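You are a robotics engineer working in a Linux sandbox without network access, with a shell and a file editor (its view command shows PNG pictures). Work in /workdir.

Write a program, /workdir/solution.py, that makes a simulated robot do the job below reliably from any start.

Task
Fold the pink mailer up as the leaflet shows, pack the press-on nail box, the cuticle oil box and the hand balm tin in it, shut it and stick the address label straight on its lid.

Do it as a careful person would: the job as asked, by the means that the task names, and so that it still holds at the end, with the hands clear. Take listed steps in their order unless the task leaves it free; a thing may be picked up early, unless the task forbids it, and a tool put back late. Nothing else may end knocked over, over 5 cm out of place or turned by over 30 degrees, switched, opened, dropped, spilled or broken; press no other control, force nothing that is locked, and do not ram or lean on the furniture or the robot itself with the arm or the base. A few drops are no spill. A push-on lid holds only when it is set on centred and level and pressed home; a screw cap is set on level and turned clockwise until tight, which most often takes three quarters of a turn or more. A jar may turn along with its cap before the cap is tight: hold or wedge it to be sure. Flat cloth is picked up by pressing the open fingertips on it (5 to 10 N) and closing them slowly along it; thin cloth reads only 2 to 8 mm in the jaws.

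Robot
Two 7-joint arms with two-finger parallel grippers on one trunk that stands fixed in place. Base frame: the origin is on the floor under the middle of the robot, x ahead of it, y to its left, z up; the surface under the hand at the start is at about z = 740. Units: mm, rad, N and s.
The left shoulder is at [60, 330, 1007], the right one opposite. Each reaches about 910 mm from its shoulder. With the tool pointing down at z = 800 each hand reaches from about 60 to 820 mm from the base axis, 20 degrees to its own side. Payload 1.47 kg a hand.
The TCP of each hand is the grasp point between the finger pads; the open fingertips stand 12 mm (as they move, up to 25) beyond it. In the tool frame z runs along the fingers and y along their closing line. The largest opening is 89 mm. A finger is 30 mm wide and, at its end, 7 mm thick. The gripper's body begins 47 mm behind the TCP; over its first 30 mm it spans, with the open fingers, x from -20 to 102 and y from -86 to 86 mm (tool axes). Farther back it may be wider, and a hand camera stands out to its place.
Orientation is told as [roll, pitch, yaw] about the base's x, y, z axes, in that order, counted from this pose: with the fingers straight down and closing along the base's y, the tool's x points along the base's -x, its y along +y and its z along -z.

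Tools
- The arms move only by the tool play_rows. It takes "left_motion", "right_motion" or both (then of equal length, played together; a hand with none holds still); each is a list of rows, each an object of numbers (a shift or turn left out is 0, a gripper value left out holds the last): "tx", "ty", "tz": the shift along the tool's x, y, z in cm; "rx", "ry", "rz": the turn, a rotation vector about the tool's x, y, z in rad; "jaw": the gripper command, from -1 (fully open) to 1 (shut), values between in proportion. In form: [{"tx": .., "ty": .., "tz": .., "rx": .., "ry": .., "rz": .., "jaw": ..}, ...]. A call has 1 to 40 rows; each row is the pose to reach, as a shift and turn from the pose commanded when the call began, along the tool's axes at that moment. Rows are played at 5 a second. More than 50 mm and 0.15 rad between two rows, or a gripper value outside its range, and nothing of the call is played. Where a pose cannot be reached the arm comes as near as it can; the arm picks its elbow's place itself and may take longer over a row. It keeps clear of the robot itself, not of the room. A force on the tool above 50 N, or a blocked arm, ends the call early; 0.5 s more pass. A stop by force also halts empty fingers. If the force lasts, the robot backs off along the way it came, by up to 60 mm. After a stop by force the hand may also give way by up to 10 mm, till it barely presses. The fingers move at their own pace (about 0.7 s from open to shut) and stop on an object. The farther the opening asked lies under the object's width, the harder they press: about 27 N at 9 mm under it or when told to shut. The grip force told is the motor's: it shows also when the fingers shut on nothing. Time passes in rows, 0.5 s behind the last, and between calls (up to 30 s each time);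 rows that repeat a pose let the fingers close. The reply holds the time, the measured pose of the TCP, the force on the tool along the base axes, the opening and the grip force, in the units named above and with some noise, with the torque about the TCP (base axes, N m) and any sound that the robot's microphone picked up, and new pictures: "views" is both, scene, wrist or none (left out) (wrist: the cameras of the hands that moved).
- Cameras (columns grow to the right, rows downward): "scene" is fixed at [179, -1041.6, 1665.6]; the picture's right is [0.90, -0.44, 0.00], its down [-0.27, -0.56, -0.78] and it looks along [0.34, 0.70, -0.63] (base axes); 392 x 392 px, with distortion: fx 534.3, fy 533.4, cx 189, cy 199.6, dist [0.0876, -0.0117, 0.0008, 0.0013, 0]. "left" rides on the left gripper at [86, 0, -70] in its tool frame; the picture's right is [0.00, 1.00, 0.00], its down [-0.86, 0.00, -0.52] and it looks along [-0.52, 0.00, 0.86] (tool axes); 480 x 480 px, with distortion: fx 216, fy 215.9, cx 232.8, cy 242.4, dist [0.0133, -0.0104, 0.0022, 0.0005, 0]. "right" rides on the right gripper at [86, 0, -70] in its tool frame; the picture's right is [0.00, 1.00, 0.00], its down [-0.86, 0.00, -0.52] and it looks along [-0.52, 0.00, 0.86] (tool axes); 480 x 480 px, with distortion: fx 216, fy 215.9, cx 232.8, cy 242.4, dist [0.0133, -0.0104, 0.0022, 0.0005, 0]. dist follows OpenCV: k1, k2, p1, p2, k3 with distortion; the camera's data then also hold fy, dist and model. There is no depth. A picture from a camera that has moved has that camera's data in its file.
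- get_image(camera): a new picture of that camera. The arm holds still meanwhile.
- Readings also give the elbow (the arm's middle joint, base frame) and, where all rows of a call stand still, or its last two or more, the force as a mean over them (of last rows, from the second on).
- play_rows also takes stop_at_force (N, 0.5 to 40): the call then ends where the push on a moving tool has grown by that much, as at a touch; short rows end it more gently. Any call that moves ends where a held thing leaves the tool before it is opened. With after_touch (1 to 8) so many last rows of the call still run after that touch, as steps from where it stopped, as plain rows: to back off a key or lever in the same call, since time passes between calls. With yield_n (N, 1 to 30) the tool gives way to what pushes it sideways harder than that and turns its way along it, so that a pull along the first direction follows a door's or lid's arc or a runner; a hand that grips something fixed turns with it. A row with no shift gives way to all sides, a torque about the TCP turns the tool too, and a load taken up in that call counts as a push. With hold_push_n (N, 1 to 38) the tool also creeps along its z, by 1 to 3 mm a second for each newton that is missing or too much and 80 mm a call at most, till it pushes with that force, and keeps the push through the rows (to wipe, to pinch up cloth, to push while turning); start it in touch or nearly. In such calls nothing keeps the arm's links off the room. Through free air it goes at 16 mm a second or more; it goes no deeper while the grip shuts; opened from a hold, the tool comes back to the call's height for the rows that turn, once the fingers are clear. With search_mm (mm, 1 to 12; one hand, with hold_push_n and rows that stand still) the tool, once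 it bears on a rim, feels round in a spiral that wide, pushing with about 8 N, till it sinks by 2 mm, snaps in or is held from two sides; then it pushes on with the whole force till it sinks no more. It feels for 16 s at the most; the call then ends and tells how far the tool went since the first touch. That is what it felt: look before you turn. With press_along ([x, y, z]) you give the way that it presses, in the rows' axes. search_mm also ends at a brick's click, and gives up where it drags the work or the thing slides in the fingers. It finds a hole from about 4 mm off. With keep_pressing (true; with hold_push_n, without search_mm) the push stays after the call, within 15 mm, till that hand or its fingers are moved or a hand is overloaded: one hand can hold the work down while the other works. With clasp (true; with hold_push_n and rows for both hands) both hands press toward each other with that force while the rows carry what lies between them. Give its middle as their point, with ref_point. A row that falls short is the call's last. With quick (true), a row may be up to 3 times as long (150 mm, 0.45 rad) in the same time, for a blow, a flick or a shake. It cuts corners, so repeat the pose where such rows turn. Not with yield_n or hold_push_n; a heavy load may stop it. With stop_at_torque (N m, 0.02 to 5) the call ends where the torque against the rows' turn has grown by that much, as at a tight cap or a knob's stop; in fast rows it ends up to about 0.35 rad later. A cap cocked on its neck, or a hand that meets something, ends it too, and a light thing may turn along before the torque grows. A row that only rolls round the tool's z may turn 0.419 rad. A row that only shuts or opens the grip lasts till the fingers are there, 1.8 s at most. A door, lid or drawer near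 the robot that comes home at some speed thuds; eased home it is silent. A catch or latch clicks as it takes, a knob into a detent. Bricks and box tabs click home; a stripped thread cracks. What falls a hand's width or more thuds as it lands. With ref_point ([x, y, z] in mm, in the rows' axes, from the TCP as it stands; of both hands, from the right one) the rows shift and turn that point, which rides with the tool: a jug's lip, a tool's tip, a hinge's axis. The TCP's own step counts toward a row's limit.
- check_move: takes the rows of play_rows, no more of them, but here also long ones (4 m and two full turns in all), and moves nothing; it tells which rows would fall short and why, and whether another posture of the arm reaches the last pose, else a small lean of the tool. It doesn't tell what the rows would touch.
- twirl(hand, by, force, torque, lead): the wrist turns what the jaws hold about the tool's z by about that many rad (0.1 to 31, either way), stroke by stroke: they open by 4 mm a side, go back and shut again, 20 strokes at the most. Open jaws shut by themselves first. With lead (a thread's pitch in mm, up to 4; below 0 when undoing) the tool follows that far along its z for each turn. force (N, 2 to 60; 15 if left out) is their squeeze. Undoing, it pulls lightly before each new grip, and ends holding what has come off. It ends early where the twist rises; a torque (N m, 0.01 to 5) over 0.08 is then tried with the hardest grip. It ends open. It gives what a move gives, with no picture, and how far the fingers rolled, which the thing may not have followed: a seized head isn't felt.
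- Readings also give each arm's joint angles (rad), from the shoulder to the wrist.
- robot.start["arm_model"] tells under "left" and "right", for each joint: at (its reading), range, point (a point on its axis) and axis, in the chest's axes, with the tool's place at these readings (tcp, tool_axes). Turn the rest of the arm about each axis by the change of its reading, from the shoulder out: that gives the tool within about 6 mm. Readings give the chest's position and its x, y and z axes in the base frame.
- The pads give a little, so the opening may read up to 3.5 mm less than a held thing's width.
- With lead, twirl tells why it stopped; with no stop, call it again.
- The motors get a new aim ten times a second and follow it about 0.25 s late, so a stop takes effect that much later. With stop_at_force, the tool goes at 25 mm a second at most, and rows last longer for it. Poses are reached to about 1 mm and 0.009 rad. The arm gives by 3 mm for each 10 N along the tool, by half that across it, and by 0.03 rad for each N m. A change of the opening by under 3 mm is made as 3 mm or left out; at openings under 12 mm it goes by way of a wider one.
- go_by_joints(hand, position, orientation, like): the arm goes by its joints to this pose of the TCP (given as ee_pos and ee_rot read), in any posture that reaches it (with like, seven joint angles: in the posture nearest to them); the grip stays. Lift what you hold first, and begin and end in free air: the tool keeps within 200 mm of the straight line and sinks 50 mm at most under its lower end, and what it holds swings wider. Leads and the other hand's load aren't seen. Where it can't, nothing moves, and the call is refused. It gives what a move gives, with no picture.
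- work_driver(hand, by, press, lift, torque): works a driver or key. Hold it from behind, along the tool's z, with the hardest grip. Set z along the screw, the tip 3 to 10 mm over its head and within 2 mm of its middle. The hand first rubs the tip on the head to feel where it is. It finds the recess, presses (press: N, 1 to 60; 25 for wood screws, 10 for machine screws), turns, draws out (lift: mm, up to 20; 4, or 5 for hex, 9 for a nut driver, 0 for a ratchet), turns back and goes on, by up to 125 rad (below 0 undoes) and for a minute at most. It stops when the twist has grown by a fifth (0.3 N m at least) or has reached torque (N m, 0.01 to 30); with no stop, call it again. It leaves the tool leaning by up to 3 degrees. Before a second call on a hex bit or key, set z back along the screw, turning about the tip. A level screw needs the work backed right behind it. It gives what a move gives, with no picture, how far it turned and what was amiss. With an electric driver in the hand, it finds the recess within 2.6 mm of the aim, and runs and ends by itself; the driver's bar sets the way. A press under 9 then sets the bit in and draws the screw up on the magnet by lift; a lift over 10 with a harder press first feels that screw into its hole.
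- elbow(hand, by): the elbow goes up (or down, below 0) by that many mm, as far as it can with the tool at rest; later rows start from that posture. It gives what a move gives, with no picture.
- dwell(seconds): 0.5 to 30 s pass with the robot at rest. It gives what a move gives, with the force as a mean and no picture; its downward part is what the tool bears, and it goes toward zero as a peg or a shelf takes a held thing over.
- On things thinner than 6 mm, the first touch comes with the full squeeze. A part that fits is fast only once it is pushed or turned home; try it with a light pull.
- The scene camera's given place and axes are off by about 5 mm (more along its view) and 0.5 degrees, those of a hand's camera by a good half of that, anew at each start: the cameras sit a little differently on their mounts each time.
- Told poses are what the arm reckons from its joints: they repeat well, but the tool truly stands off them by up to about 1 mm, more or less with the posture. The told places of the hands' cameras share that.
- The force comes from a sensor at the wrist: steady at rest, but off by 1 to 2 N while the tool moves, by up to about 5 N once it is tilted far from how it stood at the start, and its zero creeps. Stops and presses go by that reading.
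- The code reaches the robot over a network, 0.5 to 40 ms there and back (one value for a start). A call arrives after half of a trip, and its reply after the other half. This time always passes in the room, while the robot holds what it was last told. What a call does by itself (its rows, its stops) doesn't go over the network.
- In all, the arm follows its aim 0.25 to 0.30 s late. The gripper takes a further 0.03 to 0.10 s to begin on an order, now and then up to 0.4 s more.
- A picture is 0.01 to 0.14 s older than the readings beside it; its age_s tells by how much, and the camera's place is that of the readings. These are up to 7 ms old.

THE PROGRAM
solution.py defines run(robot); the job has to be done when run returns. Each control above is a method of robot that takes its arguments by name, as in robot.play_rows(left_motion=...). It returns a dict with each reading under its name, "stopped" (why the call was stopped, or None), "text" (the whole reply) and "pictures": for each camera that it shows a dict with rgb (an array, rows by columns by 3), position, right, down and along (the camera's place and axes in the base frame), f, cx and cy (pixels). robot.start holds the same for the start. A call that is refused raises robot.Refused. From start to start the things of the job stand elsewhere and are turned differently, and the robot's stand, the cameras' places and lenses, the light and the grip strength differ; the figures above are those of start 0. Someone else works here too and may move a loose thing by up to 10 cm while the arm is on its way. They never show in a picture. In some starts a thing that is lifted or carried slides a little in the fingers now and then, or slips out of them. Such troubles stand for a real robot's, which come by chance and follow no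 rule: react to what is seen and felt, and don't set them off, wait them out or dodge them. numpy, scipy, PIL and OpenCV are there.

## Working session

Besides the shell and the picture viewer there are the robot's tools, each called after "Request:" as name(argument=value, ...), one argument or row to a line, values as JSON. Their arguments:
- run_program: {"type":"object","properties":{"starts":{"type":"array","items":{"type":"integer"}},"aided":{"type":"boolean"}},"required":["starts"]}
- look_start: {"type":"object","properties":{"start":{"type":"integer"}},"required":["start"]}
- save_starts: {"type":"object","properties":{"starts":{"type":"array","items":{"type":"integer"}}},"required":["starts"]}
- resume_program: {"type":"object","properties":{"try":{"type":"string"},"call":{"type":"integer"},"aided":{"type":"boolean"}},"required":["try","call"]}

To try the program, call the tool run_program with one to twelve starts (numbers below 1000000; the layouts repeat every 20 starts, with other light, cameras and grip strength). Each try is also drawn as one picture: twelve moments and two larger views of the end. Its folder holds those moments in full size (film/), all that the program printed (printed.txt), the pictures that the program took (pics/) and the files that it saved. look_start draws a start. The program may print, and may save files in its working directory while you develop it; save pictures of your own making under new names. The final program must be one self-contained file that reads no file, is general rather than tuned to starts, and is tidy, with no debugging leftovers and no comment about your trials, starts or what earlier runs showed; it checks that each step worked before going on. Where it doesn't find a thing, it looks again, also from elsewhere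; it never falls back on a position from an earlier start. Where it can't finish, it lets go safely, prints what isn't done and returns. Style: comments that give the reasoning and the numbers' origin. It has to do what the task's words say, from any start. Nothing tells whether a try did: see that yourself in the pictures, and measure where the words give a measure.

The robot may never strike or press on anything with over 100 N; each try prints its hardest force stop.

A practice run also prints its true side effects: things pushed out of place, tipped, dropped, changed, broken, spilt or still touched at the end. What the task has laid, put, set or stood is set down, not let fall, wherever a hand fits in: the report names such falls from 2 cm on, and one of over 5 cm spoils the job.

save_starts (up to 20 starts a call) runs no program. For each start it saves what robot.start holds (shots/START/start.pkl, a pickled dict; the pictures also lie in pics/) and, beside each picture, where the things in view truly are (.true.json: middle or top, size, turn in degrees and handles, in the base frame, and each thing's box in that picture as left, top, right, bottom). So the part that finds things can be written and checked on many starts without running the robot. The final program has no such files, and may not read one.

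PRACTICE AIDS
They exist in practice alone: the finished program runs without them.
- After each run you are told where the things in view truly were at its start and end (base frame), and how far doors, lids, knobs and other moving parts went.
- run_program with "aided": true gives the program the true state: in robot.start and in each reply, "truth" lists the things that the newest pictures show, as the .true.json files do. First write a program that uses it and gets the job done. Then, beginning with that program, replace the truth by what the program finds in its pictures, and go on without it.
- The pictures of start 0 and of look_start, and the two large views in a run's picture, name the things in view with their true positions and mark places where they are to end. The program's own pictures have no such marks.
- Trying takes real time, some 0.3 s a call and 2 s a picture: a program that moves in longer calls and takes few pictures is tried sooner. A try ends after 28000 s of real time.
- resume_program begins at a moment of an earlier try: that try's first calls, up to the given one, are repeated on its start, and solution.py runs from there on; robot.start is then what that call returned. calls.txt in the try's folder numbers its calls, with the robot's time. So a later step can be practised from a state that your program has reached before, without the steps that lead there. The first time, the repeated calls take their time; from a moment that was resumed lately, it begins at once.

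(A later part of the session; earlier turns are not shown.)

```bash
cd /workdir; cat src/h_label.py src/y_main.py src/z_dev.py
```

```text
# ---------------------------------------------------------------- the label
# The label's frame is like the mailer's: u along its length, v towards the feeder. It is handled as
# three stiff thirds that bend at u = 16 and u = -16. A straight pull would drag the feeder along;
# peeled from its right end it comes off with a few newtons.

THIRD = LABEL.length / 3
BEND = vec(THIRD / 2, 0, 0)
PINCH = vec(34, -27, 0)                          # on the strip that stands out from the feeder
ON_LID = (20, 0, 62.5)                           # the label's middle, as the leaflet shows it


def label_grip(skew, roll, bend=BEND, gap=0):
    """Level fingers, turned by `skew` from the label's length, on its right third. That is rolled
    up by `roll` about its bend, and the bend is then brought to `bend`."""
    level = tips_at(PINCH, rot(Z, -skew) @ aim(-X, Y), 0)
    return level.turned(-Y, BEND, roll).shifted(bend - BEND).opened(gap)


def skew_for(bench):
    """A feeder that stands far off is only reached from somewhat nearer the robot."""
    label, shoulder = frame_of(bench.things[LABEL]), bench.arms.shoulder[RIGHT]
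    return next((skew for skew in range(0, 30, 5)
                 if np.linalg.norm(label(label_grip(skew, 0)).backed(WRIST + 35).p - shoulder) < REACH[1]), 30)


def arc(centre_u, radius, deg):
    c, s = cos_sin(deg)
    return vec(centre_u + radius * c, 0, radius * s)


def hanging_label_shape(model):
    """The label hanging from the fingers, with its thirds sloping down by three angles."""
    frame, ends = frame_of(model), [BEND + arc(0, THIRD, model["held"]), BEND]
    for slope in (model["middle"], model["free"]):
        ends.append(ends[-1] - arc(0, THIRD, slope))
    ends, half = np.array(ends) @ frame.R.T + frame.origin, frame.way(0, LABEL.width / 2, 0)
    return [vec(a - half, a + half, b + half, b - half) for a, b in zip(ends, ends[1:])]


def peel_label(bench):
    """Take the label off the feeder, and tell the skew of the grip."""
    arms = bench.arms
    for attempt in range(4):
        was = frame_of(bench.things[LABEL])
        arms.fly({RIGHT: arms.eased(RIGHT, was(tips_at((0, -10, 120 + 50 * attempt), aim(-Z, Y), 24)))})
        views = bench.look(RIGHT)
        if not bench.find(LABEL, views, 200):
            continue
        label, skew = frame_of(bench.things[LABEL]), skew_for(bench)
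        arms.fly({RIGHT: label(label_grip(skew, 40, gap=24)).raised(60)})
        views += bench.look(RIGHT)
        model, agreeing = fit(views, LABEL.shape, bench.things[LABEL], dict(x=3, y=3, z=1, yaw=2), WHITE, spacing=4)
        if agreeing < 200:
            continue
        bench.things[LABEL], label = model, frame_of(model)
        pinch = label(label_grip(skew, 0, gap=24))
        arms.move(RIGHT, pinch.backed(35).raised(50))
        if arms.move(RIGHT, pinch.backed(35), pinch, stop_at_force=8):
            arms.move(RIGHT, pinch.backed(35), pinch.backed(35).raised(80))
            continue
        arms.grip(RIGHT, 0)
        arms.carrying = RIGHT
        second = arc(-THIRD / 2, THIRD, 40)
        bends = [arc(-THIRD / 2, THIRD, a) for a in np.linspace(0, 40, 13)]
        bends += [second + arc(-THIRD, THIRD, a) for a in np.linspace(0, 40, 13)]
        arms.move(RIGHT, *[label(label_grip(skew, a)) for a in range(4, 41, 4)],
                  *[label(label_grip(skew, 40, bend)) for bend in bends])
        arms.move(RIGHT, arms.at[RIGHT].raised(40))
        return skew
    raise Trouble("the label was not found")


def lay_label(bench):
    """Lay the label on the lid with the right hand, and take it from there with the left."""
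    arms = bench.arms
    bench.hover(RIGHT, 270)
    bench.inspect(LEFT, 270, {})
    skew = peel_label(bench)
    bench.see_mailer([LEFT])
    lid = Frame(bench.box.point(*ON_LID), bench.box.yaw)
    arms.fly({RIGHT: lid(label_grip(skew, 10, BEND + 70 * Z)), LEFT: lid(tips_at((-30, 0, 150), aim(-Z, -X), 60))})
    views = bench.look(LEFT)
    model = dict(zip("xyz", lid.point(0, 0, 70)), yaw=lid.yaw, held=10.0, middle=22.0, free=30.0)
    model, agreeing = fit(views, hanging_label_shape, model, dict(x=4, y=4, yaw=5, middle=10, free=10), WHITE, spacing=4)
    if agreeing < 100:
        arms.carrying = None
        raise Trouble("the label is not in the fingers")
    # Lay the hand's path so that the label as it really hangs, not as it was meant to, lands square.
    seen = Frame((model["x"], model["y"], lid.origin[2]), model["yaw"])

    def laying(roll, bend):
        return lid(seen.local(lid(label_grip(skew, roll, bend))))

    # The free end touches first; the bend then swings down about it, so that the label lies flat.
    arms.play({RIGHT: [laying(10, arc(-48, 63.8, 26) + 6 * Z)], LEFT: [lid(dab(-THIRD, 70))]})
    arms.move(RIGHT, *[laying(np.interp(a, (3, 26), (40, 10)), arc(-48, 63.8, a)) for a in range(26, -1, -2)])
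    arms.move(LEFT, lid(dab(-THIRD, 5)))
    arms.press(LEFT, 10, keep=True)
    arms.carrying = None
    arms.grip(RIGHT, 8, rows=4)
    away = arms.at[RIGHT].backed(35)
    arms.move(RIGHT, away, step=8)
    arms.move(RIGHT, away.backed(40).raised(120))
    arms.move(LEFT, arms.at[LEFT].raised(12), step=1.5)


def dab(u, w, gap=0):
    return tips_at((u, 0, w), aim((0.35, 0, -1), -X), gap)


def rub_label(bench):
    """Dab each third down, in the middle and with parted fingertips along both edges; the fingers'
    aim 4 mm under the lid makes about 12 N. Then measure how the label lies."""
    arms, lid = bench.arms, Frame(bench.box.point(*ON_LID), bench.box.yaw)
    arms.fly({LEFT: lid(dab(-THIRD, 12))})
    for gap in (0, 36):
        arms.move(LEFT, *[lid(dab(u, w, gap)) for u in (-THIRD, 0, THIRD) for w in (12, 12, 4, -4, -4, -4, 0, 3, 12)])
    arms.move(LEFT, lid(tips_at((-30, 0, 150), aim(-Z, -X), 60)))
    views = bench.see_mailer([LEFT])
    model = dict(zip("xyz", bench.box.point(*ON_LID)), yaw=bench.box.yaw)
    model, agreeing = fit(views, LABEL.shape, model, dict(x=5, y=5, yaw=5), WHITE, spacing=4)
    if agreeing < 120 or abs(model["yaw"] - bench.box.yaw) > 5:
        raise Trouble("the label does not lie flat and straight")


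# ---------------------------------------------------------------- the job

# Each step, and how many steps to go back if it goes wrong: a lid that won't go in points to flaps
# that aren't folded enough.
STEPS = [("find the things", Bench.survey, 0),
         ("raise the front wall", raise_front_wall, 0),
         ("raise the back wall", crease_back_wall, 0),
         ("fold the left ears in", fold_left_ears, 0),
         ("fold the right ears in", fold_right_ears, 0),
         ("roll the left side wall", roll_left_side, 0),
         ("roll the right side wall", roll_right_side, 0),
         ("set the tray in place", place_tray, 0),
         ("pack the goods", pack_goods, 0),
         ("fold the lid's flaps", crease_lid, 0),
         ("shut the lid", shut_lid, 1),
         ("lay the label on", lay_label, 0),
         ("press the label down", rub_label, 0)]


def run(robot):
    bench, number, failures = Bench(robot), 0, [0] * len(STEPS)
    unsure = False
    while number < len(STEPS) and max(failures) < 3:
        name, step, back = STEPS[number]
        try:
            if unsure:
                bench.see_afresh()
            step(bench)
            number, unsure = number + 1, False
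        except (Trouble, robot.Refused) as trouble:
            print(f"Could not {name}: {trouble}.")
            failures[number] += 1
            bench.clear_hands()
            number, unsure = number - back * (not unsure), number > 0
    bench.clear_hands()
    if number < len(STEPS):
        print(f"Not done: {', '.join(name for name, _, _ in STEPS[number:])}.")


# ---- development only
import pickle, time, traceback
np.set_printoptions(precision=1, suppress=True, linewidth=170)
def log(*a):
    DEV.f.write(' '.join(map(str, a)) + '\n'); DEV.f.flush()
def short_angles(truth):
    return ' '.join(('%s=%.1f' if FINE else '%s=%.0f') % (''.join(w[0] for w in t['name'].split()[2:]).upper(), t['now']) for n, t in sorted(truth.items()) if 'now' in t and abs(t['now']) > 1.5)
class Logged:
    def __init__(s, r):
        s.r = r; s.start = r.start; s.Refused = r.Refused; s.n = 0; s.pics = 0; s.truth = {t['name']: t for t in r.start.get('truth', [])}; s.fresh = {}; s.f = open('log.txt', 'w')
    def __getattr__(s, name):
        def call(**kw):
            out = getattr(s.r, name)(**kw); s.n += 1
            s.fresh = {t['name']: t for t in out.get('truth', [])}; s.truth.update(s.fresh)
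            notes = [l[:230] for l in out['text'].split('\n') if not l.startswith(('time', 'left_', 'right_', 'chest', 'left joints allow', 'right joints allow', 'stops so far', 'taken'))]
            where = '/'.join('%s:%d' % (f.name, f.lineno) for f in traceback.extract_stack()[:-1] if f.filename == traceback.extract_stack()[-1].filename and f.name not in ('run', 'play', 'move', 'call', 'w', '<listcomp>'))
            if name == 'get_image':
                s.pics += 1; s.f.write('#%d picture %s\n' % (s.n, kw['camera'])); return out
            s.f.write('#%d %s t=%s %s %s %s %s\n' % (s.n, where, out.get('time'), name.replace('play_rows', ''), ''.join('%s%d' % (k[0], len(v)) for k, v in kw.items() if k.endswith('motion')), ' '.join('%s=%s' % (k, v) for k, v in kw.items() if not k.endswith('motion') and k != 'press_along'), ('!! ' + ' | '.join(notes)) if notes else ''))
            if 'left_ee_pos' in out:
                s.f.write('     ' + ''.join(' %s %s F%s w%.1f/%.0f q%s' % (h[0], np.array(out[h + '_ee_pos']).round().astype(int), np.array(out[h + '_force']).round().astype(int), out[h + '_grip_width'], out[h + '_finger_force'], np.degrees(out[h + '_joint angles']).round().astype(int)) for h in ('left', 'right')) + '\n')
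            m = s.fresh.get('pink mailer')
            if s.fresh: s.f.write('      T %s %s\n' % (m and '(%d %d %d %d %d)' % (*m['centre'], m['yaw'], m['tilt']), short_angles(s.fresh)))
            s.f.flush()
            return out
        return call
_fit = fit
def fit(views, shape, model, free, colour, *a, **k):
    m, ag = _fit(views, shape, model, free, colour, *a, **k)
    name = 'pink mailer' if shape is mailer_shape else getattr(getattr(shape, '__self__', None), 'name', 'address label'); t = DEV.truth.get(name)
    err = t and np.array([m['x'] - t['centre'][0], m['y'] - t['centre'][1], (m['yaw'] - t['yaw'] + 90) % 180 - 90])
    log('FIT', name, 'agree %.0f' % ag, 'like', round(float(likeness(views, shape(m), colour)), 2), [round(float(likeness([v], shape(m), colour)), 2) for v in views] if len(views) == 2 else '', ' '.join('%s=%.1f' % (k if isinstance(k, str) else k[0] + '%+d' % k[1], m[k]) for k in free), 'ERR', err, short_angles(DEV.truth) if shape is mailer_shape else '')
    DEV.fits.append((DEV.n, name, m, [(v.position, v.mount.copy()) for v in views])) if hasattr(DEV, 'fits') else None
    return m, ag
_search = search
def search(views, shape, model, *a, **k):
    m, sc = _search(views, shape, model, *a, **k)
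    name = 'pink mailer' if shape is mailer_shape else shape.__self__.name; t = DEV.truth.get(name)
    log('SEARCH', name, 'score %.2f' % sc, 'moved', np.array([m['x'] - model['x'], m['y'] - model['y']]), 'ERR', t and np.array([m['x'] - t['centre'][0], m['y'] - t['centre'][1], (m['yaw'] - t['yaw'] + 90) % 180 - 90]), t and (t['centre'], t.get('tilt')))
    return m, sc
_room = Bench.roomiest
def w(self, *a, **k):
    F = _room(self, *a, **k); log('ROOM', F.origin); return F
Bench.roomiest = w
RESUME = None; FINE = True
#RESUME
_run = run
class Enough(BaseException): pass
def run(robot):
    global DEV
    DEV = Logged(robot); DEV.__dict__['fits'] = []; states = {}; first = [0]
    if RESUME:
        first[0], DEV.n, st, at = pickle.loads(RESUME); init = Bench.__init__
        def w(bench, robot):
            init(bench, robot); bench.__dict__.update(st)
            bench.things = {b: st['things'][b.name] for b in GOODS + (LABEL,) if b.name in st['things']}
            bench.packed = [b for b in GOODS if b.name in st.get('packed', [])]; bench.arms.at = {s: Pose(*at[s]) for s in NAME}
        Bench.__init__ = w
    def wrap(number, name, step):
        def w(bench):
            if number < first[0]: return
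            first[0] = 0
            st = {k: v for k, v in bench.__dict__.items() if k not in ('robot', 'arms')}; st['things'] = {b.name: m for b, m in bench.things.items()}; st['packed'] = [b.name for b in bench.packed]
            states.setdefault(number, pickle.dumps((number, DEV.n, st, {s: tuple(p) for s, p in bench.arms.at.items()}))); pickle.dump(states, open('states.pkl', 'wb'))
            log('==== STEP', number, name, 'call', DEV.n)
            if number == LAST: raise Enough()
            try: step(bench)
            except (Trouble, robot.Refused) as e:
                print('TROUBLE in', number, 'call', DEV.n); log('TROUBLE', e); bench.look(LEFT, RIGHT); raise
            if number == 0: log('MOUNTS', bench.mounts, 'edge', bench.edge)
        return w
    STEPS[:] = [(name, wrap(i, name, step), back) for i, (name, step, back) in enumerate(STEPS)]
    try: _run(DEV); print('END')
    except Enough: print('ENOUGH')
    except Exception: print('CRASH', traceback.format_exc()[-600:])
    finally: pickle.dump(DEV.fits, open('fits.pkl', 'wb'))
LAST = None
```

```bash
cd /workdir; cat f.sh; cat cum.py; cat sq.py; ls runs | tail -12; for r in runs/077_*; do echo $r; grep -n "square_walls" $r/log.txt | head -20 | cut -c1-200 | grep hold_push; done
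```

```text
# f.sh run from [n]
python3 lc.py "$1" "$2" ${3:-999} 2>/dev/null | sed -E 's/ q\[[^]]*\]//g; s/ hand=.*//; s/ t=[0-9.]+ +/ /' | cut -c1-${4:-200}
import sys,glob,re
# cum.py run from n keys : cumulative true angles after each call
d=sorted(glob.glob('/workdir/runs/'+sys.argv[1].replace('_','_start')+'*'))[-1]; keys=sys.argv[4].split(',')
st={}; rec=[]; cur=None; on=False
for l in open(d+'/log.txt').read().split('\n'):
    on=on or l.startswith(sys.argv[2])
    if l.startswith('#') and 'picture' not in l:
        cur={'h':l,'st':dict(st),'m':''}
        if on: rec.append(cur)
    elif l.startswith('      T ') and cur:
        for k,v in re.findall(r'([A-Z]+)=(-?[\d.]+)',l): st[k]=float(v)
        cur['st']=dict(st); cur['m']=(re.findall(r'\(.*\)',l) or [''])[0]
    elif l.startswith('      l') and cur:
        cur['a']=' '.join('%s z%s F[%s] w%s'%(h,p.split()[2],' '.join(F.split()),w) for h,p,F,w,f in re.findall(r'([lr]) \[([^]]*)\] F\[([^]]*)\] w([\d.]+)/(-?\d+)',l))
for r in rec[:int(sys.argv[3])]:
    h=r['h'].split(); print(h[0],h[1][-22:],h[3] if len(h)>3 else '',r.get('a',''),' '.join('%s=%.1f'%(k,r['st'].get(k,0)) for k in keys),r['m'],'CLICK' if 'click' in r['h'] else '')
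import sys,glob,re
for d in sorted(sum([glob.glob('/workdir/runs/%s_start*'%a) for a in sys.argv[1:]],[])):
    try: L=open(d+'/log.txt').read().split('\n')
    except: continue
    st={}; rec=[]; cur=None
    for l in L:
        if l.startswith('#') and 'picture' not in l: cur={'h':l}; rec.append(cur)
        elif l.startswith('      T ') and cur:
            for k,v in re.findall(r'([A-Z]+)=(-?[\d.]+)',l): st[k]=float(v)
            cur['st']=dict(st)
        elif l.startswith('      l') and cur:
            for h,p,F,w,f in re.findall(r'([lr]) \[([^]]*)\] F\[([^]]*)\] w([\d.]+)/(-?\d+)',l): cur[h]=([float(x) for x in p.split()],[int(x) for x in F.split()],float(w),int(f))
    i=next((i for i,r in enumerate(rec) if 'square_walls' in r['h'] and 'hold_push_n' in r['h']),None)
    if i is None: continue
    j=next((k for k in range(i,len(rec)) if 'roll_side' in rec[k]['h']),len(rec)-1)
    def a(r): s=r.get('st',{}); return '%4.1f/%4.1f'%(s.get('BW',0),s.get('FW',0))
    print(d[-11:].replace('start',''),'grip',rec[i]['r'][3],'/',rec[i]['l'][3],a(rec[i-1]),'dz %.0f'%(rec[i-1]['r'][0][2]-rec[i]['r'][0][2]),' '.join('F%d %s'%(r['r'][1][2],a(r)) for r in rec[i:i+5]),'|',a(rec[j]))
074_start79
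074_start81
075_start61
076_start61
077_start40
077_start47
077_start58
077_start61
077_start63
077_start65
077_start68
077_start76
runs/077_start40
294:#107 roll_left_side:1132/square_walls:1048 t=198.0  r30 hold_push_n=38 
runs/077_start47
297:#108 roll_left_side:1132/square_walls:1048 t=212.9  r30 hold_push_n=38 
runs/077_start58
291:#106 roll_left_side:1132/square_walls:1048 t=211.8  r30 hold_push_n=38 
runs/077_start61
294:#107 roll_left_side:1132/square_walls:1048 t=204.8  r30 hold_push_n=38 
runs/077_start63
291:#106 roll_left_side:1132/square_walls:1048 t=202.0  r30 hold_push_n=38 
runs/077_start65
291:#106 roll_left_side:1132/square_walls:1048 t=203.8  r30 hold_push_n=38 
runs/077_start68
297:#108 roll_left_side:1132/square_walls:1048 t=208.8  r30 hold_push_n=38 
runs/077_start76
288:#105 roll_left_side:1132/square_walls:1048 t=198.7  r30 hold_push_n=38 
```

```bash
cd /workdir; sh f.sh 077_47 "==== STEP 5" 110 230
```

```text
==== STEP 5 roll the left side wall call 95
ROOM [420.9 -65.  739.9]
#96 slide:757 l9   |l[362 -25 800] F[1 0 1] w3.2/25 |r[391 -176 950] F[0 0 0] w89.0/0 T BW=56.2 FW=88.4 LBE=80.8 LFE=84.2 RBE=83.0 RFE=83.8 (422 -65 743 -90 1)
#97 square_walls:1027/inspect/hover/fly r5   |r[390 -356 995] F[0 0 0] w89.0/0
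#98 square_walls:1027/inspect/hover/turn:261 go_by_joints 
#99 square_walls:1027/inspect/fly r4   |r[401 -205 949] F[1 0 -1] w89.0/0
FIT pink mailer agree 408 like 1.0 [0.99, 1.0] x=421.1 y=-65.3 yaw=-89.8 back=53.2 lid=1.9 front=88.0 ERR [-0.9 -0.3  0.2]
#102 square_walls:1037/fly r5   |r[491 -163 854] F[0 0 0] w29.4/0 T L=4.1
#103 square_walls:1038 r7   |r[472 -160 803] F[-1 0 1] w2.9/26 T BW=55.9 FW=88.3 RBE=89.7
#104 square_walls:1041 r7   |r[438 -160 787] F[0 0 0] w2.9/25 T BW=90.5 LBE=80.7 RBE=89.9
#105 square_walls:1042 r5   |r[452 -160 797] F[-1 0 0] w2.9/25 T BW=74.9 RBE=89.7
#106 square_walls:1043/grip r4   |r[452 -160 797] F[0 0 0] w25.9/0 T BW=69.0 FW=88.4 RBE=83.1
#107 square_walls:1044 r6   |r[426 -160 795] F[0 0 1] w3.2/25 T BW=68.2 RBE=89.4 RFE=89.3 (422 -65 742 -90 1)
#108 square_walls:1048 r30 push=38  |l[362 -24 798] F[1 2 -2] w3.2/25 |r[430 -157 768] F[-8 -4 38] w3.2/25 T BW=91.8 FW=89.0 RBE=91.0 RFE=91.2 (422 -63 742 -89 0)
#109 ease:284 r1   |r[430 -158 768] F[2 2 11] w3.2/25 T BW=91.4 FW=88.5 RBE=90.9 RFE=90.9 (422 -64 743 -89 1)
#110 let_go:882/grip l4   |l[362 -24 800] F[0 0 0] w25.0/0 T BW=90.7 FW=87.7 RBE=90.1 RFE=90.1 (422 -64 742 -90 0)
#111 let_go:883 l2   |l[362 0 865] F[0 0 -1] w25.0/0 |r[430 -159 768] F[1 0 14] w2.9/25 T BW=90.8 FW=87.8 RBE=89.9 RFE=89.9 (423 -64 742 -90 0)
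#112 square_walls:1056/inspect/hover/fly l6   |l[390 224 995] F[0 0 0] w89.0/0 T BW=90.7 FW=87.7 L=-13.4 RBE=89.8 RFE=89.7
#113 square_walls:1056/inspect/hover/turn:261 go_by_joints 
#114 square_walls:1056/inspect/fly l4   |l[402 74 950] F[0 0 0] w89.0/0 T FW=87.6 RFE=89.5
FIT pink mailer agree 426 like 0.99 [0.99, 0.99] x=422.3 y=-62.7 yaw=-90.0 back=83.7 lid=-1.9 ERR [-0.7  1.3  0. ]
TROUBLE the walls do not stand upright
#119 clear_hands:718/hover/fly l4   |l[392 227 995] F[0 0 -1] w89.0/0 T FW=87.7
#120 clear_hands:718/hover/turn:261 go_by_joints 
#121 clear_hands:716/grip r4   |r[430 -159 770] F[0 0 0] w25.0/0 T BW=68.6 FW=39.6 RBE=83.2 RFE=83.9 (423 -63 741 -90 0)
#122 clear_hands:717 r2   |r[432 -160 832] F[0 0 0] w25.0/0
#123 clear_hands:718/hover/fly r6   |r[394 -353 995] F[0 0 0] w89.0/0
#124 clear_hands:718/hover/turn:261 go_by_joints 
FIT pink mailer agree 942 like 0.99 [0.98, 0.99] x=422.8 y=-62.8 yaw=-90.3 front=37.0 back=68.7 lid=-1.8 ERR [-0.2  0.2 -0.3]
==== STEP 5 roll the left side wall call 128
#129 take_wall:848/inspect/fly l4   |l[404 78 950] F[0 0 0] w89.0/0
FIT pink mailer agree 972 like 0.98 [0.99, 0.98] x=422.8 y=-62.8 yaw=-90.3 front=37.5 ERR [-0.2  0.2 -0.3]
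#132 take_wall:852/fly l4   |l[332 -4 827] F[0 0 0] w69.4/0
#133 take_wall:853 l11   |l[364 -23 799] F[0 0 1] w2.9/14 T BW=65.4 FW=83.6 RBE=83.0 RFE=83.7 (423 -65 748 -90 6)
#134 take_wall:861 l8 stop_at_force=3 !! stopped in row 8 (left hand): touch |l[364 -24 787] F[0 0 1] w2.9/14 T FW=89.4 (423 -65 742 -90 0)
#135 ease:284 l1   T FW=89.3
ROOM [415.9 -65.  739.9]
#136 slide:757 l3   |l[357 -26 788] F[0 0 1] w2.9/14 T BW=65.3 FW=89.0 (416 -68 742 -90 0)
#137 square_walls:1027/inspect/hover/fly r1   |r[386 -355 995] F[0 -1 0] w89.0/0 T FW=89.1
#138 square_walls:1027/inspect/hover/turn:261 go_by_joints 
#139 square_walls:1027/inspect/fly r4   |r[396 -205 950] F[1 0 0] w89.0/0
FIT pink mailer agree 372 like 0.99 [0.99, 1.0] x=415.4 y=-67.8 yaw=-90.2 back=63.1 lid=-3.3 front=87.5 ERR [-0.6  0.2 -0.2]
#142 square_walls:1037/fly r4   |r[465 -166 855] F[0 0 0] w29.4/0 T FW=89.1
#143 square_walls:1038 r7   |r[455 -163 801] F[0 0 -1] w2.9/25 T BW=64.4 FW=89.2 LFE=84.1 RBE=89.9
#144 square_walls:1041 r7   |r[432 -163 787] F[0 -1 0] w2.9/25 T BW=89.2 FW=89.4 RBE=90.4
#145 square_walls:1042 r5   |r[446 -163 797] F[0 0 0] w2.9/25 T BW=73.5 FW=89.5 RBE=90.2
#146 square_walls:1043/grip r4   |r[446 -163 797] F[0 0 0] w25.9/0 T BW=68.4 FW=89.4 RBE=83.1
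#147 square_walls:1044 r6   |r[420 -163 795] F[0 -2 2] w3.2/25 T BW=68.0 FW=89.3 RBE=89.8 RFE=89.9
#148 square_walls:1048 r30 push=38 !! stopped in row 17 (right hand): the force on the tool passed its limit at 56 N (the readings are from after the stop) |r[419 -160 769] F[-1 -1 4] w3.2/25 T BW=89.1 FW=91.3 RBE=91.0 RFE=91.2 (4
TROUBLE a move was stopped: stopped in row 17 (right hand): the force on the tool passed its limit at 56 N (the readings are from after the stop); the commanded pose is now the measured one
#151 clear_hands:716/grip l4   |l[358 -26 787] F[0 0 0] w25.0/0 T BW=89.0 FW=91.2 (415 -66 741 -89 0)
#152 clear_hands:717 l2   |l[358 -1 852] F[0 0 0] w25.0/0
#153 clear_hands:718/hover/fly l6   |l[388 224 994] F[0 0 0] w89.0/0 T BW=88.9 RBE=90.9
#154 clear_hands:716/grip r4   |r[420 -160 770] F[0 0 5] w25.0/0 T BW=68.6 FW=40.1 LBE=80.6 RBE=83.1 RFE=83.8 (415 -67 741 -89 0)
#155 clear_hands:717 r2   |r[408 -161 838] F[0 0 0] w25.0/0 T (415 -67 742 -89 0)
#156 clear_hands:718/hover/fly r6   |r[382 -358 994] F[0 0 0] w89.0/0
#157 clear_hands:718/hover/turn:261 go_by_joints 
FIT pink mailer agree 945 like 0.99 [0.98, 0.99] x=414.8 y=-66.4 yaw=-89.1 front=37.3 back=68.3 lid=-0.8 ERR [-0.2  0.6 -0.1]
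==== STEP 5 roll the left side wall call 161
#162 take_wall:848/inspect/fly l4   |l[393 75 949] F[0 0 0] w89.0/0
FIT pink mailer agree 939 like 0.99 [0.99, 0.99] x=414.9 y=-66.2 yaw=-89.1 front=37.8 ERR [-0.1  0.8 -0.1]
#165 take_wall:852/fly l4   |l[323 -7 827] F[0 0 0] w70.1/0
#166 take_wall:853 l11   |l[356 -27 799] F[0 0 1] w2.9/16 T BW=65.8 FW=82.7 RBE=83.0 RFE=83.7 (415 -67 749 -89 7)
#167 take_wall:861 l8 stop_at_force=3 !! stopped in row 8 (left hand): touch |l[355 -28 785] F[0 0 1] w2.9/16 T BW=65.7 FW=89.5 (415 -67 742 -89 0)
#168 ease:284 l1   T FW=89.6 (416 -68 742 -89 0)
ROOM [420.9 -65.  739.9]
#169 slide:757 l3   |l[362 -27 785] F[-1 0 0] w2.9/16 T BW=65.5 FW=89.5 (421 -67 742 -90 0)
#170 square_walls:1027/inspect/hover/fly r1   |r[391 -354 995] F[0 0 0] w89.0/0 T FW=89.4
#171 square_walls:1027/inspect/hover/turn:261 go_by_joints 
#172 square_walls:1027/inspect/fly r4   |r[401 -205 950] F[0 0 0] w89.0/0 T BW=65.4
FIT pink mailer agree 405 like 1.0 [1.0, 1.0] x=420.2 y=-66.6 yaw=-89.5 back=63.5 lid=-2.1 front=88.6 ERR [-0.8  0.4  0.5]
#175 square_walls:1037/fly r4   |r[469 -163 855] F[0 0 0] w30.4/0
#176 square_walls:1038 r7   |r[460 -161 800] F[-1 0 0] w2.9/25 T BW=64.8 FW=89.6 RBE=89.6 (422 -66 742 -90 0)
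#177 square_walls:1041 r7   |r[437 -161 787] F[0 0 0] w2.9/25 T BW=89.0 FW=89.9 RBE=90.0 (422 -67 742 -90 0)
#178 square_walls:1042 r5   |r[452 -162 797] F[0 0 0] w2.9/25 T BW=73.3 FW=89.6 RBE=89.6
#179 square_walls:1043/grip r4   |r[452 -162 797] F[1 -1 -1] w25.9/0 T BW=68.5 FW=89.7 RBE=83.1
#180 square_walls:1044 r6   |r[426 -162 794] F[1 -1 0] w3.2/25 T BW=68.0 FW=89.6 RBE=89.6 RFE=89.5 (422 -66 742 -90 0)
#181 square_walls:1048 r30 push=38  |l[361 -26 784] F[-1 4 0] w3.2/16 |r[430 -159 768] F[-8 -6 40] w3.2/25 T BW=91.9 FW=89.4 RBE=91.1 RFE=91.2 (421 -65 742 -89 0)
#182 ease:284 r1   |r[430 -161 768] F[3 0 8] w3.2/25 T BW=91.2 FW=88.7 RBE=90.8 RFE=90.8 (421 -67 742 -89 1)
#183 let_go:882/grip l4   |l[362 -27 785] F[0 0 0] w25.0/0 T BW=90.7 FW=88.1 RBE=90.1 RFE=90.0 (422 -66 742 -90 0)
#184 let_go:883 l2   |l[362 -2 850] F[0 0 0] w25.0/0 T BW=90.6 FW=87.9 RBE=89.9 RFE=89.8
#185 square_walls:1056/inspect/hover/fly l6   |l[389 223 994] F[0 0 0] w89.0/0 T BW=90.5 FW=87.7 L=-12.4 RBE=89.7 RFE=89.6 (423 -66 742 -90 0)
#186 square_walls:1056/inspect/hover/turn:261 go_by_joints 
#187 square_walls:1056/inspect/fly l4   |l[399 73 950] F[0 1 0] w89.0/0 T BW=90.1 FW=87.4 L=-12.0 RBE=89.7 RFE=89.5
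FIT pink mailer agree 480 like 0.99 [0.99, 0.99] x=421.5 y=-64.9 yaw=-90.3 back=86.3 lid=-5.5 ERR [-0.5  1.1 -0.3]
#190 lean_lid_back:1069/fly l4   |l[430 -15 949] F[0 0 0] w0.0/23 T BW=90.0 L=-11.9 RBE=89.8 RFE=89.6
#191 lean_lid_back:1070 l17   |l[433 -15 920] F[-1 0 -1] w0.0/23 T BW=90.1 L=-12.5 RBE=86.9 RFE=85.8 RLW=-3.2 (427 -63 742 -93 0)
#192 roll_side:1086/inspect/fly l4   |l[402 76 950] F[0 0 0] w89.0/0 T FW=87.5 L=-12.3 RBE=87.0 RFE=85.9
FIT pink mailer agree 504 like 0.99 [0.99, 0.99] x=426.4 y=-61.8 yaw=-93.2 back=86.8 lid=-6.9 front=88.0 ERR [-0.6  1.2 -0.2]
#195 roll_side:1093/fly l7   |l[427 218 847] F[0 0 0] w0.0/23 |r[428 -161 769] F[0 -1 9] w3.2/25 T BW=90.0 FW=87.4 L=-11.9 RBE=87.4 RFE=86.3 (426 -63 742 -93 0)
#196 roll_side:1097 l5r5   |l[424 162 766] F[0 0 -1] w0.0/23 |r[428 -161 769] F[0 -2 12] w3.2/25 T BW=89.9 LIW=4.8 LOW=11.2 LWT=5.6 RBE=87.6 RFE=86.7 RLW=-3.0 (425 -64 742 -93 0)
#197 roll_side:1099 l29   |l[422 133 834] F[0 0 -1] w0.0/23 T BW=88.9 LOW=46.9 LWT=49.3 RBE=88.4 RFE=87.7 RLW=-2.2 (424 -64 742 -92 0)
#198 roll_side:1102 l25   |l[416 25 781] F[-1 -1 2] w28.5/1 T LBE=89.5 LFE=89.4 LIW=61.7 LOW=89.0 LWT=98.2 RBE=88.5 RFE=87.8 (424 -64 741 -92 0)
#199 roll_side:1106 l13   |l[417 29 778] F[0 0 0] w35.5/0 T LFE=89.5 LIW=99.9 LOW=89.6 LWT=79.3 RBE=87.8 RFE=87.0 (425 -64 741 -92 0)
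#200 roll_side:1106 l13  !! heard: click, click |l[416 34 778] F[0 1 0] w36.5/0 |r[428 -160 769] F[0 1 10] w3.2/25 T LIW=98.8 LWT=80.5 RBE=87.6 RFE=86.8 (424 -63 742 -92 0)
#201 roll_side:1107 l6   |l[416 33 834] F[0 0 0] w0.0/21 T RBE=88.2 RFE=87.6 (423 -64 742 -92 0)
#202 roll_side:1108/press l6 push=15 keepFalse  |l[417 33 826] F[-4 5 15] w0.0/22 T LBE=90.1 LFE=90.1 LIW=95.4 LOW=90.4 LWT=83.9 (423 -64 741 -92 0)
#203 roll_side:1109 l3   |l[417 34 847] F[0 0 0] w35.8/0 T LBE=89.5 LFE=89.5 LOW=89.5 (423 -64 742 -91 0)
#204 roll_side:1113 l2   |l[416 34 793] F[0 0 0] w35.8/0 T RFE=87.7
#205 roll_side:1114/grip l5   |l[417 33 794] F[2 -4 0] w9.6/28 T LIW=96.3 LOW=89.6 LWT=84.1 RBE=87.7 RFE=86.9 (424 -62 742 -92 0)
#206 roll_side:1117/grip r4   |l[417 34 794] F[1 0 0] w9.6/28 |r[426 -158 769] F[-1 0 1] w30.1/0 T LOW=89.8 RBE=83.1 RFE=83.9 (422 -61 742 -92 0)
#207 roll_side:1118 r2   |r[428 -162 849] F[-1 -1 0] w30.1/0 T FW=88.0 (420 -61 742 -93 0)
==== STEP 6 roll the right side wall call 207
```

```bash
cd /workdir; python3 sq.py 073 074 077; cat rolls.py | head -30; python3 rolls.py 077
```

```text
073_40 grip 17 / 18 67.0/88.0 dz 24 F29 84.0/90.0 F10 84.0/90.0 F10 84.0/90.0 F10 84.0/90.0 F10 84.0/90.0 | 84.0/90.0
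073_47 grip 24 / 25 69.0/88.0 dz 25 F32 92.0/91.0 F9 91.0/90.0 F9 91.0/90.0 F9 91.0/90.0 F9 91.0/91.0 | 92.0/91.0
073_49 grip 20 / 20 68.0/88.0 dz 24 F30 90.0/90.0 F10 89.0/90.0 F9 89.0/90.0 F10 89.0/90.0 F10 89.0/90.0 | 89.0/90.0
073_50 grip 26 / 25 67.0/88.0 dz 25 F32 90.0/91.0 F11 90.0/90.0 F11 90.0/90.0 F11 90.0/90.0 F11 90.0/90.0 | 90.0/90.0
073_51 grip 25 / 26 68.0/88.0 dz 26 F29 91.0/90.0 F8 91.0/90.0 F8 91.0/90.0 F8 91.0/90.0 F9 91.0/90.0 | 91.0/90.0
073_52 grip 25 / 26 67.0/89.0 dz 24 F27 90.0/91.0 F6 89.0/91.0 F6 89.0/91.0 F6 90.0/91.0 F7 90.0/91.0 | 90.0/91.0
073_54 grip 23 / 23 68.0/88.0 dz 25 F30 89.0/91.0 F10 89.0/90.0 F9 89.0/90.0 F9 89.0/90.0 F10 89.0/90.0 | 89.0/90.0
073_55 grip 25 / 25 68.0/88.0 dz 26 F33 92.0/92.0 F13 92.0/91.0 F12 92.0/91.0 F12 92.0/91.0 F12 92.0/91.0 | 92.0/91.0
073_57 grip 25 / 25 68.0/89.0 dz 24 F32 91.0/90.0 F9 91.0/90.0 F10 91.0/90.0 F9 91.0/90.0 F10 91.0/90.0 | 91.0/90.0
073_58 grip 25 / 26 68.0/88.0 dz 26 F32 92.0/92.0 F9 91.0/91.0 F8 91.0/91.0 F9 91.0/92.0 F7 92.0/92.0 | 92.0/92.0
074_61 grip 25 / 26 67.0/89.0 dz 24 F28 91.0/92.0 F10 91.0/92.0 F10 91.0/92.0 F10 91.0/92.0 F10 91.0/92.0 | 91.0/92.0
074_62 grip 25 / 25 67.0/89.0 dz 25 F31 90.0/90.0 F10 90.0/90.0 F9 90.0/90.0 F9 90.0/90.0 F10 90.0/90.0 | 90.0/89.0
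074_63 grip 25 / 25 67.0/88.0 dz 25 F33 91.0/92.0 F11 90.0/91.0 F11 91.0/92.0 F11 91.0/92.0 F12 91.0/92.0 | 91.0/92.0
074_64 grip 26 / 26 68.0/89.0 dz 24 F32 90.0/90.0 F9 90.0/90.0 F8 90.0/90.0 F8 90.0/90.0 F9 90.0/90.0 | 90.0/90.0
074_65 grip 26 / 25 66.0/84.0 dz 25 F34 87.0/89.0 F14 87.0/89.0 F13 87.0/89.0 F12 87.0/89.0 F12 87.0/89.0 | 87.0/89.0
074_66 grip 25 / 25 68.0/88.0 dz 25 F32 91.0/91.0 F12 90.0/90.0 F11 90.0/90.0 F12 90.0/90.0 F11 90.0/90.0 | 90.0/90.0
074_68 grip 24 / 24 68.0/89.0 dz 24 F28 90.0/92.0 F7 90.0/92.0 F7 90.0/92.0 F7 90.0/92.0 F7 90.0/92.0 | 90.0/92.0
074_70 grip 25 / 25 68.0/88.0 dz 25 F32 91.0/90.0 F12 91.0/90.0 F12 91.0/90.0 F12 91.0/90.0 F12 91.0/90.0 | 91.0/90.0
074_73 grip 25 / 25 68.0/89.0 dz 25 F33 91.0/92.0 F12 90.0/92.0 F12 90.0/92.0 F12 90.0/92.0 F13 90.0/92.0 | 90.0/92.0
074_76 grip 25 / 26 68.0/89.0 dz 25 F32 92.0/92.0 F10 91.0/92.0 F10 92.0/92.0 F10 92.0/92.0 F10 92.0/92.0 | 92.0/92.0
074_79 grip 25 / 25 68.0/88.0 dz 25 F29 90.0/91.0 F6 90.0/91.0 F7 90.0/91.0 F7 90.0/91.0 F6 90.0/91.0 | 90.0/91.0
074_81 grip 24 / 24 68.0/89.0 dz 24 F33 90.0/90.0 F10 90.0/89.0 F10 90.0/89.0 F11 90.0/89.0 F11 90.0/89.0 | 90.0/89.0
077_40 grip 18 / 18 66.8/87.0 dz 26 F39 89.5/87.8 F12 89.2/87.5 F10 88.5/86.6 F11 88.5/86.6 F11 88.4/86.6 | 88.3/86.5
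077_47 grip 25 / 25 68.2/88.4 dz 27 F38 91.8/89.0 F11 91.4/88.5 F11 90.7/87.7 F14 90.8/87.8 F12 90.7/87.7 | 90.1/87.5
077_58 grip 26 / 11 68.5/87.8 dz 27 F40 92.1/89.9 F10 91.4/89.0 F12 91.2/88.8 F11 91.2/88.8 F13 91.1/88.8 | 91.0/88.6
077_61 grip 25 / 25 67.7/88.3 dz 27 F39 92.1/89.8 F12 91.6/89.3 F13 91.3/88.9 F12 91.2/88.9 F14 91.2/88.9 | 90.7/88.5
077_63 grip 25 / 25 68.1/87.8 dz 27 F40 92.1/89.6 F12 91.6/89.0 F10 91.1/88.5 F12 91.2/88.5 F16 91.1/88.5 | 90.7/88.2
077_65 grip 25 / 25 67.2/83.0 dz 28 F42 88.8/88.5 F14 88.4/88.0 F13 87.5/86.6 F14 87.5/86.6 F14 87.6/86.6 | 87.6/86.5
077_68 grip 24 / 24 67.4/88.4 dz 27 F40 91.9/89.5 F10 91.4/88.9 F10 91.0/88.4 F10 91.0/88.4 F12 91.0/88.4 | 90.9/88.1
077_76 grip 25 / 25 68.4/88.9 dz 26 F40 92.1/89.7 F11 91.4/88.9 F12 91.1/88.6 F12 91.1/88.5 F12 91.2/88.5 | 90.8/88.2
import sys,glob,re
# state after each call of roll_side, cumulative truth
for d in sorted(sum([glob.glob('/workdir/runs/%s_start*'%a) for a in sys.argv[1:]],[])):
    try: L=open(d+'/log.txt').read().split('\n')
    except: continue
    st={}; out={}; cur=None; step=None
    for l in L:
        if l.startswith('==== STEP'): step=int(l.split()[2]); n=0
        if l.startswith('#') and 'picture' not in l: cur=l
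        if l.startswith('      T '):
            for k,v in re.findall(r'([A-Z]+)=(-?[\d.]+)',l): st[k]=float(v)
            if step in(5,6) and 'roll_side' in cur and re.search(r' [lr](2\d|13) ',cur+' '):
                s='L' if step==5 else 'R'
                out.setdefault(step,[]).append('%d/%d/%d%s'%(st.get(s+'OW',0),st.get(s+'WT',0),st.get(s+'IW',0),'c' if 'click' in cur else '')+('[B%d F%d]'%(st.get('BW',0),st.get('FW',0)) if len(out.get(step,[]))==1 else ''))
    print(d[-11:].replace('start',''),' | '.join(' '.join(v[:4])+(' +%d'%(len(v)-4) if len(v)>4 else '') for v in out.values()))
077_40 46/49/5 89/98/60[B88 F86] 88/86/74 89/78/100
077_47 46/49/4 89/98/61[B88 F87] 89/79/99 89/80/98c
077_58 45/48/4 88/98/58[B89 F87] 88/84/75 89/78/100
077_61 46/49/5 88/98/58[B89 F88] 89/79/99 89/80/98c
077_63 46/49/5 89/98/59[B89 F88] 89/79/99 89/81/98c
077_65 46/49/5 89/98/56[B87 F86] 88/83/75 89/78/100
077_68 46/49/5 89/98/59[B90 F87] 89/79/99 89/80/98c
077_76 46/48/5 90/99/55[B90 F88] 88/87/69 89/79/100
```

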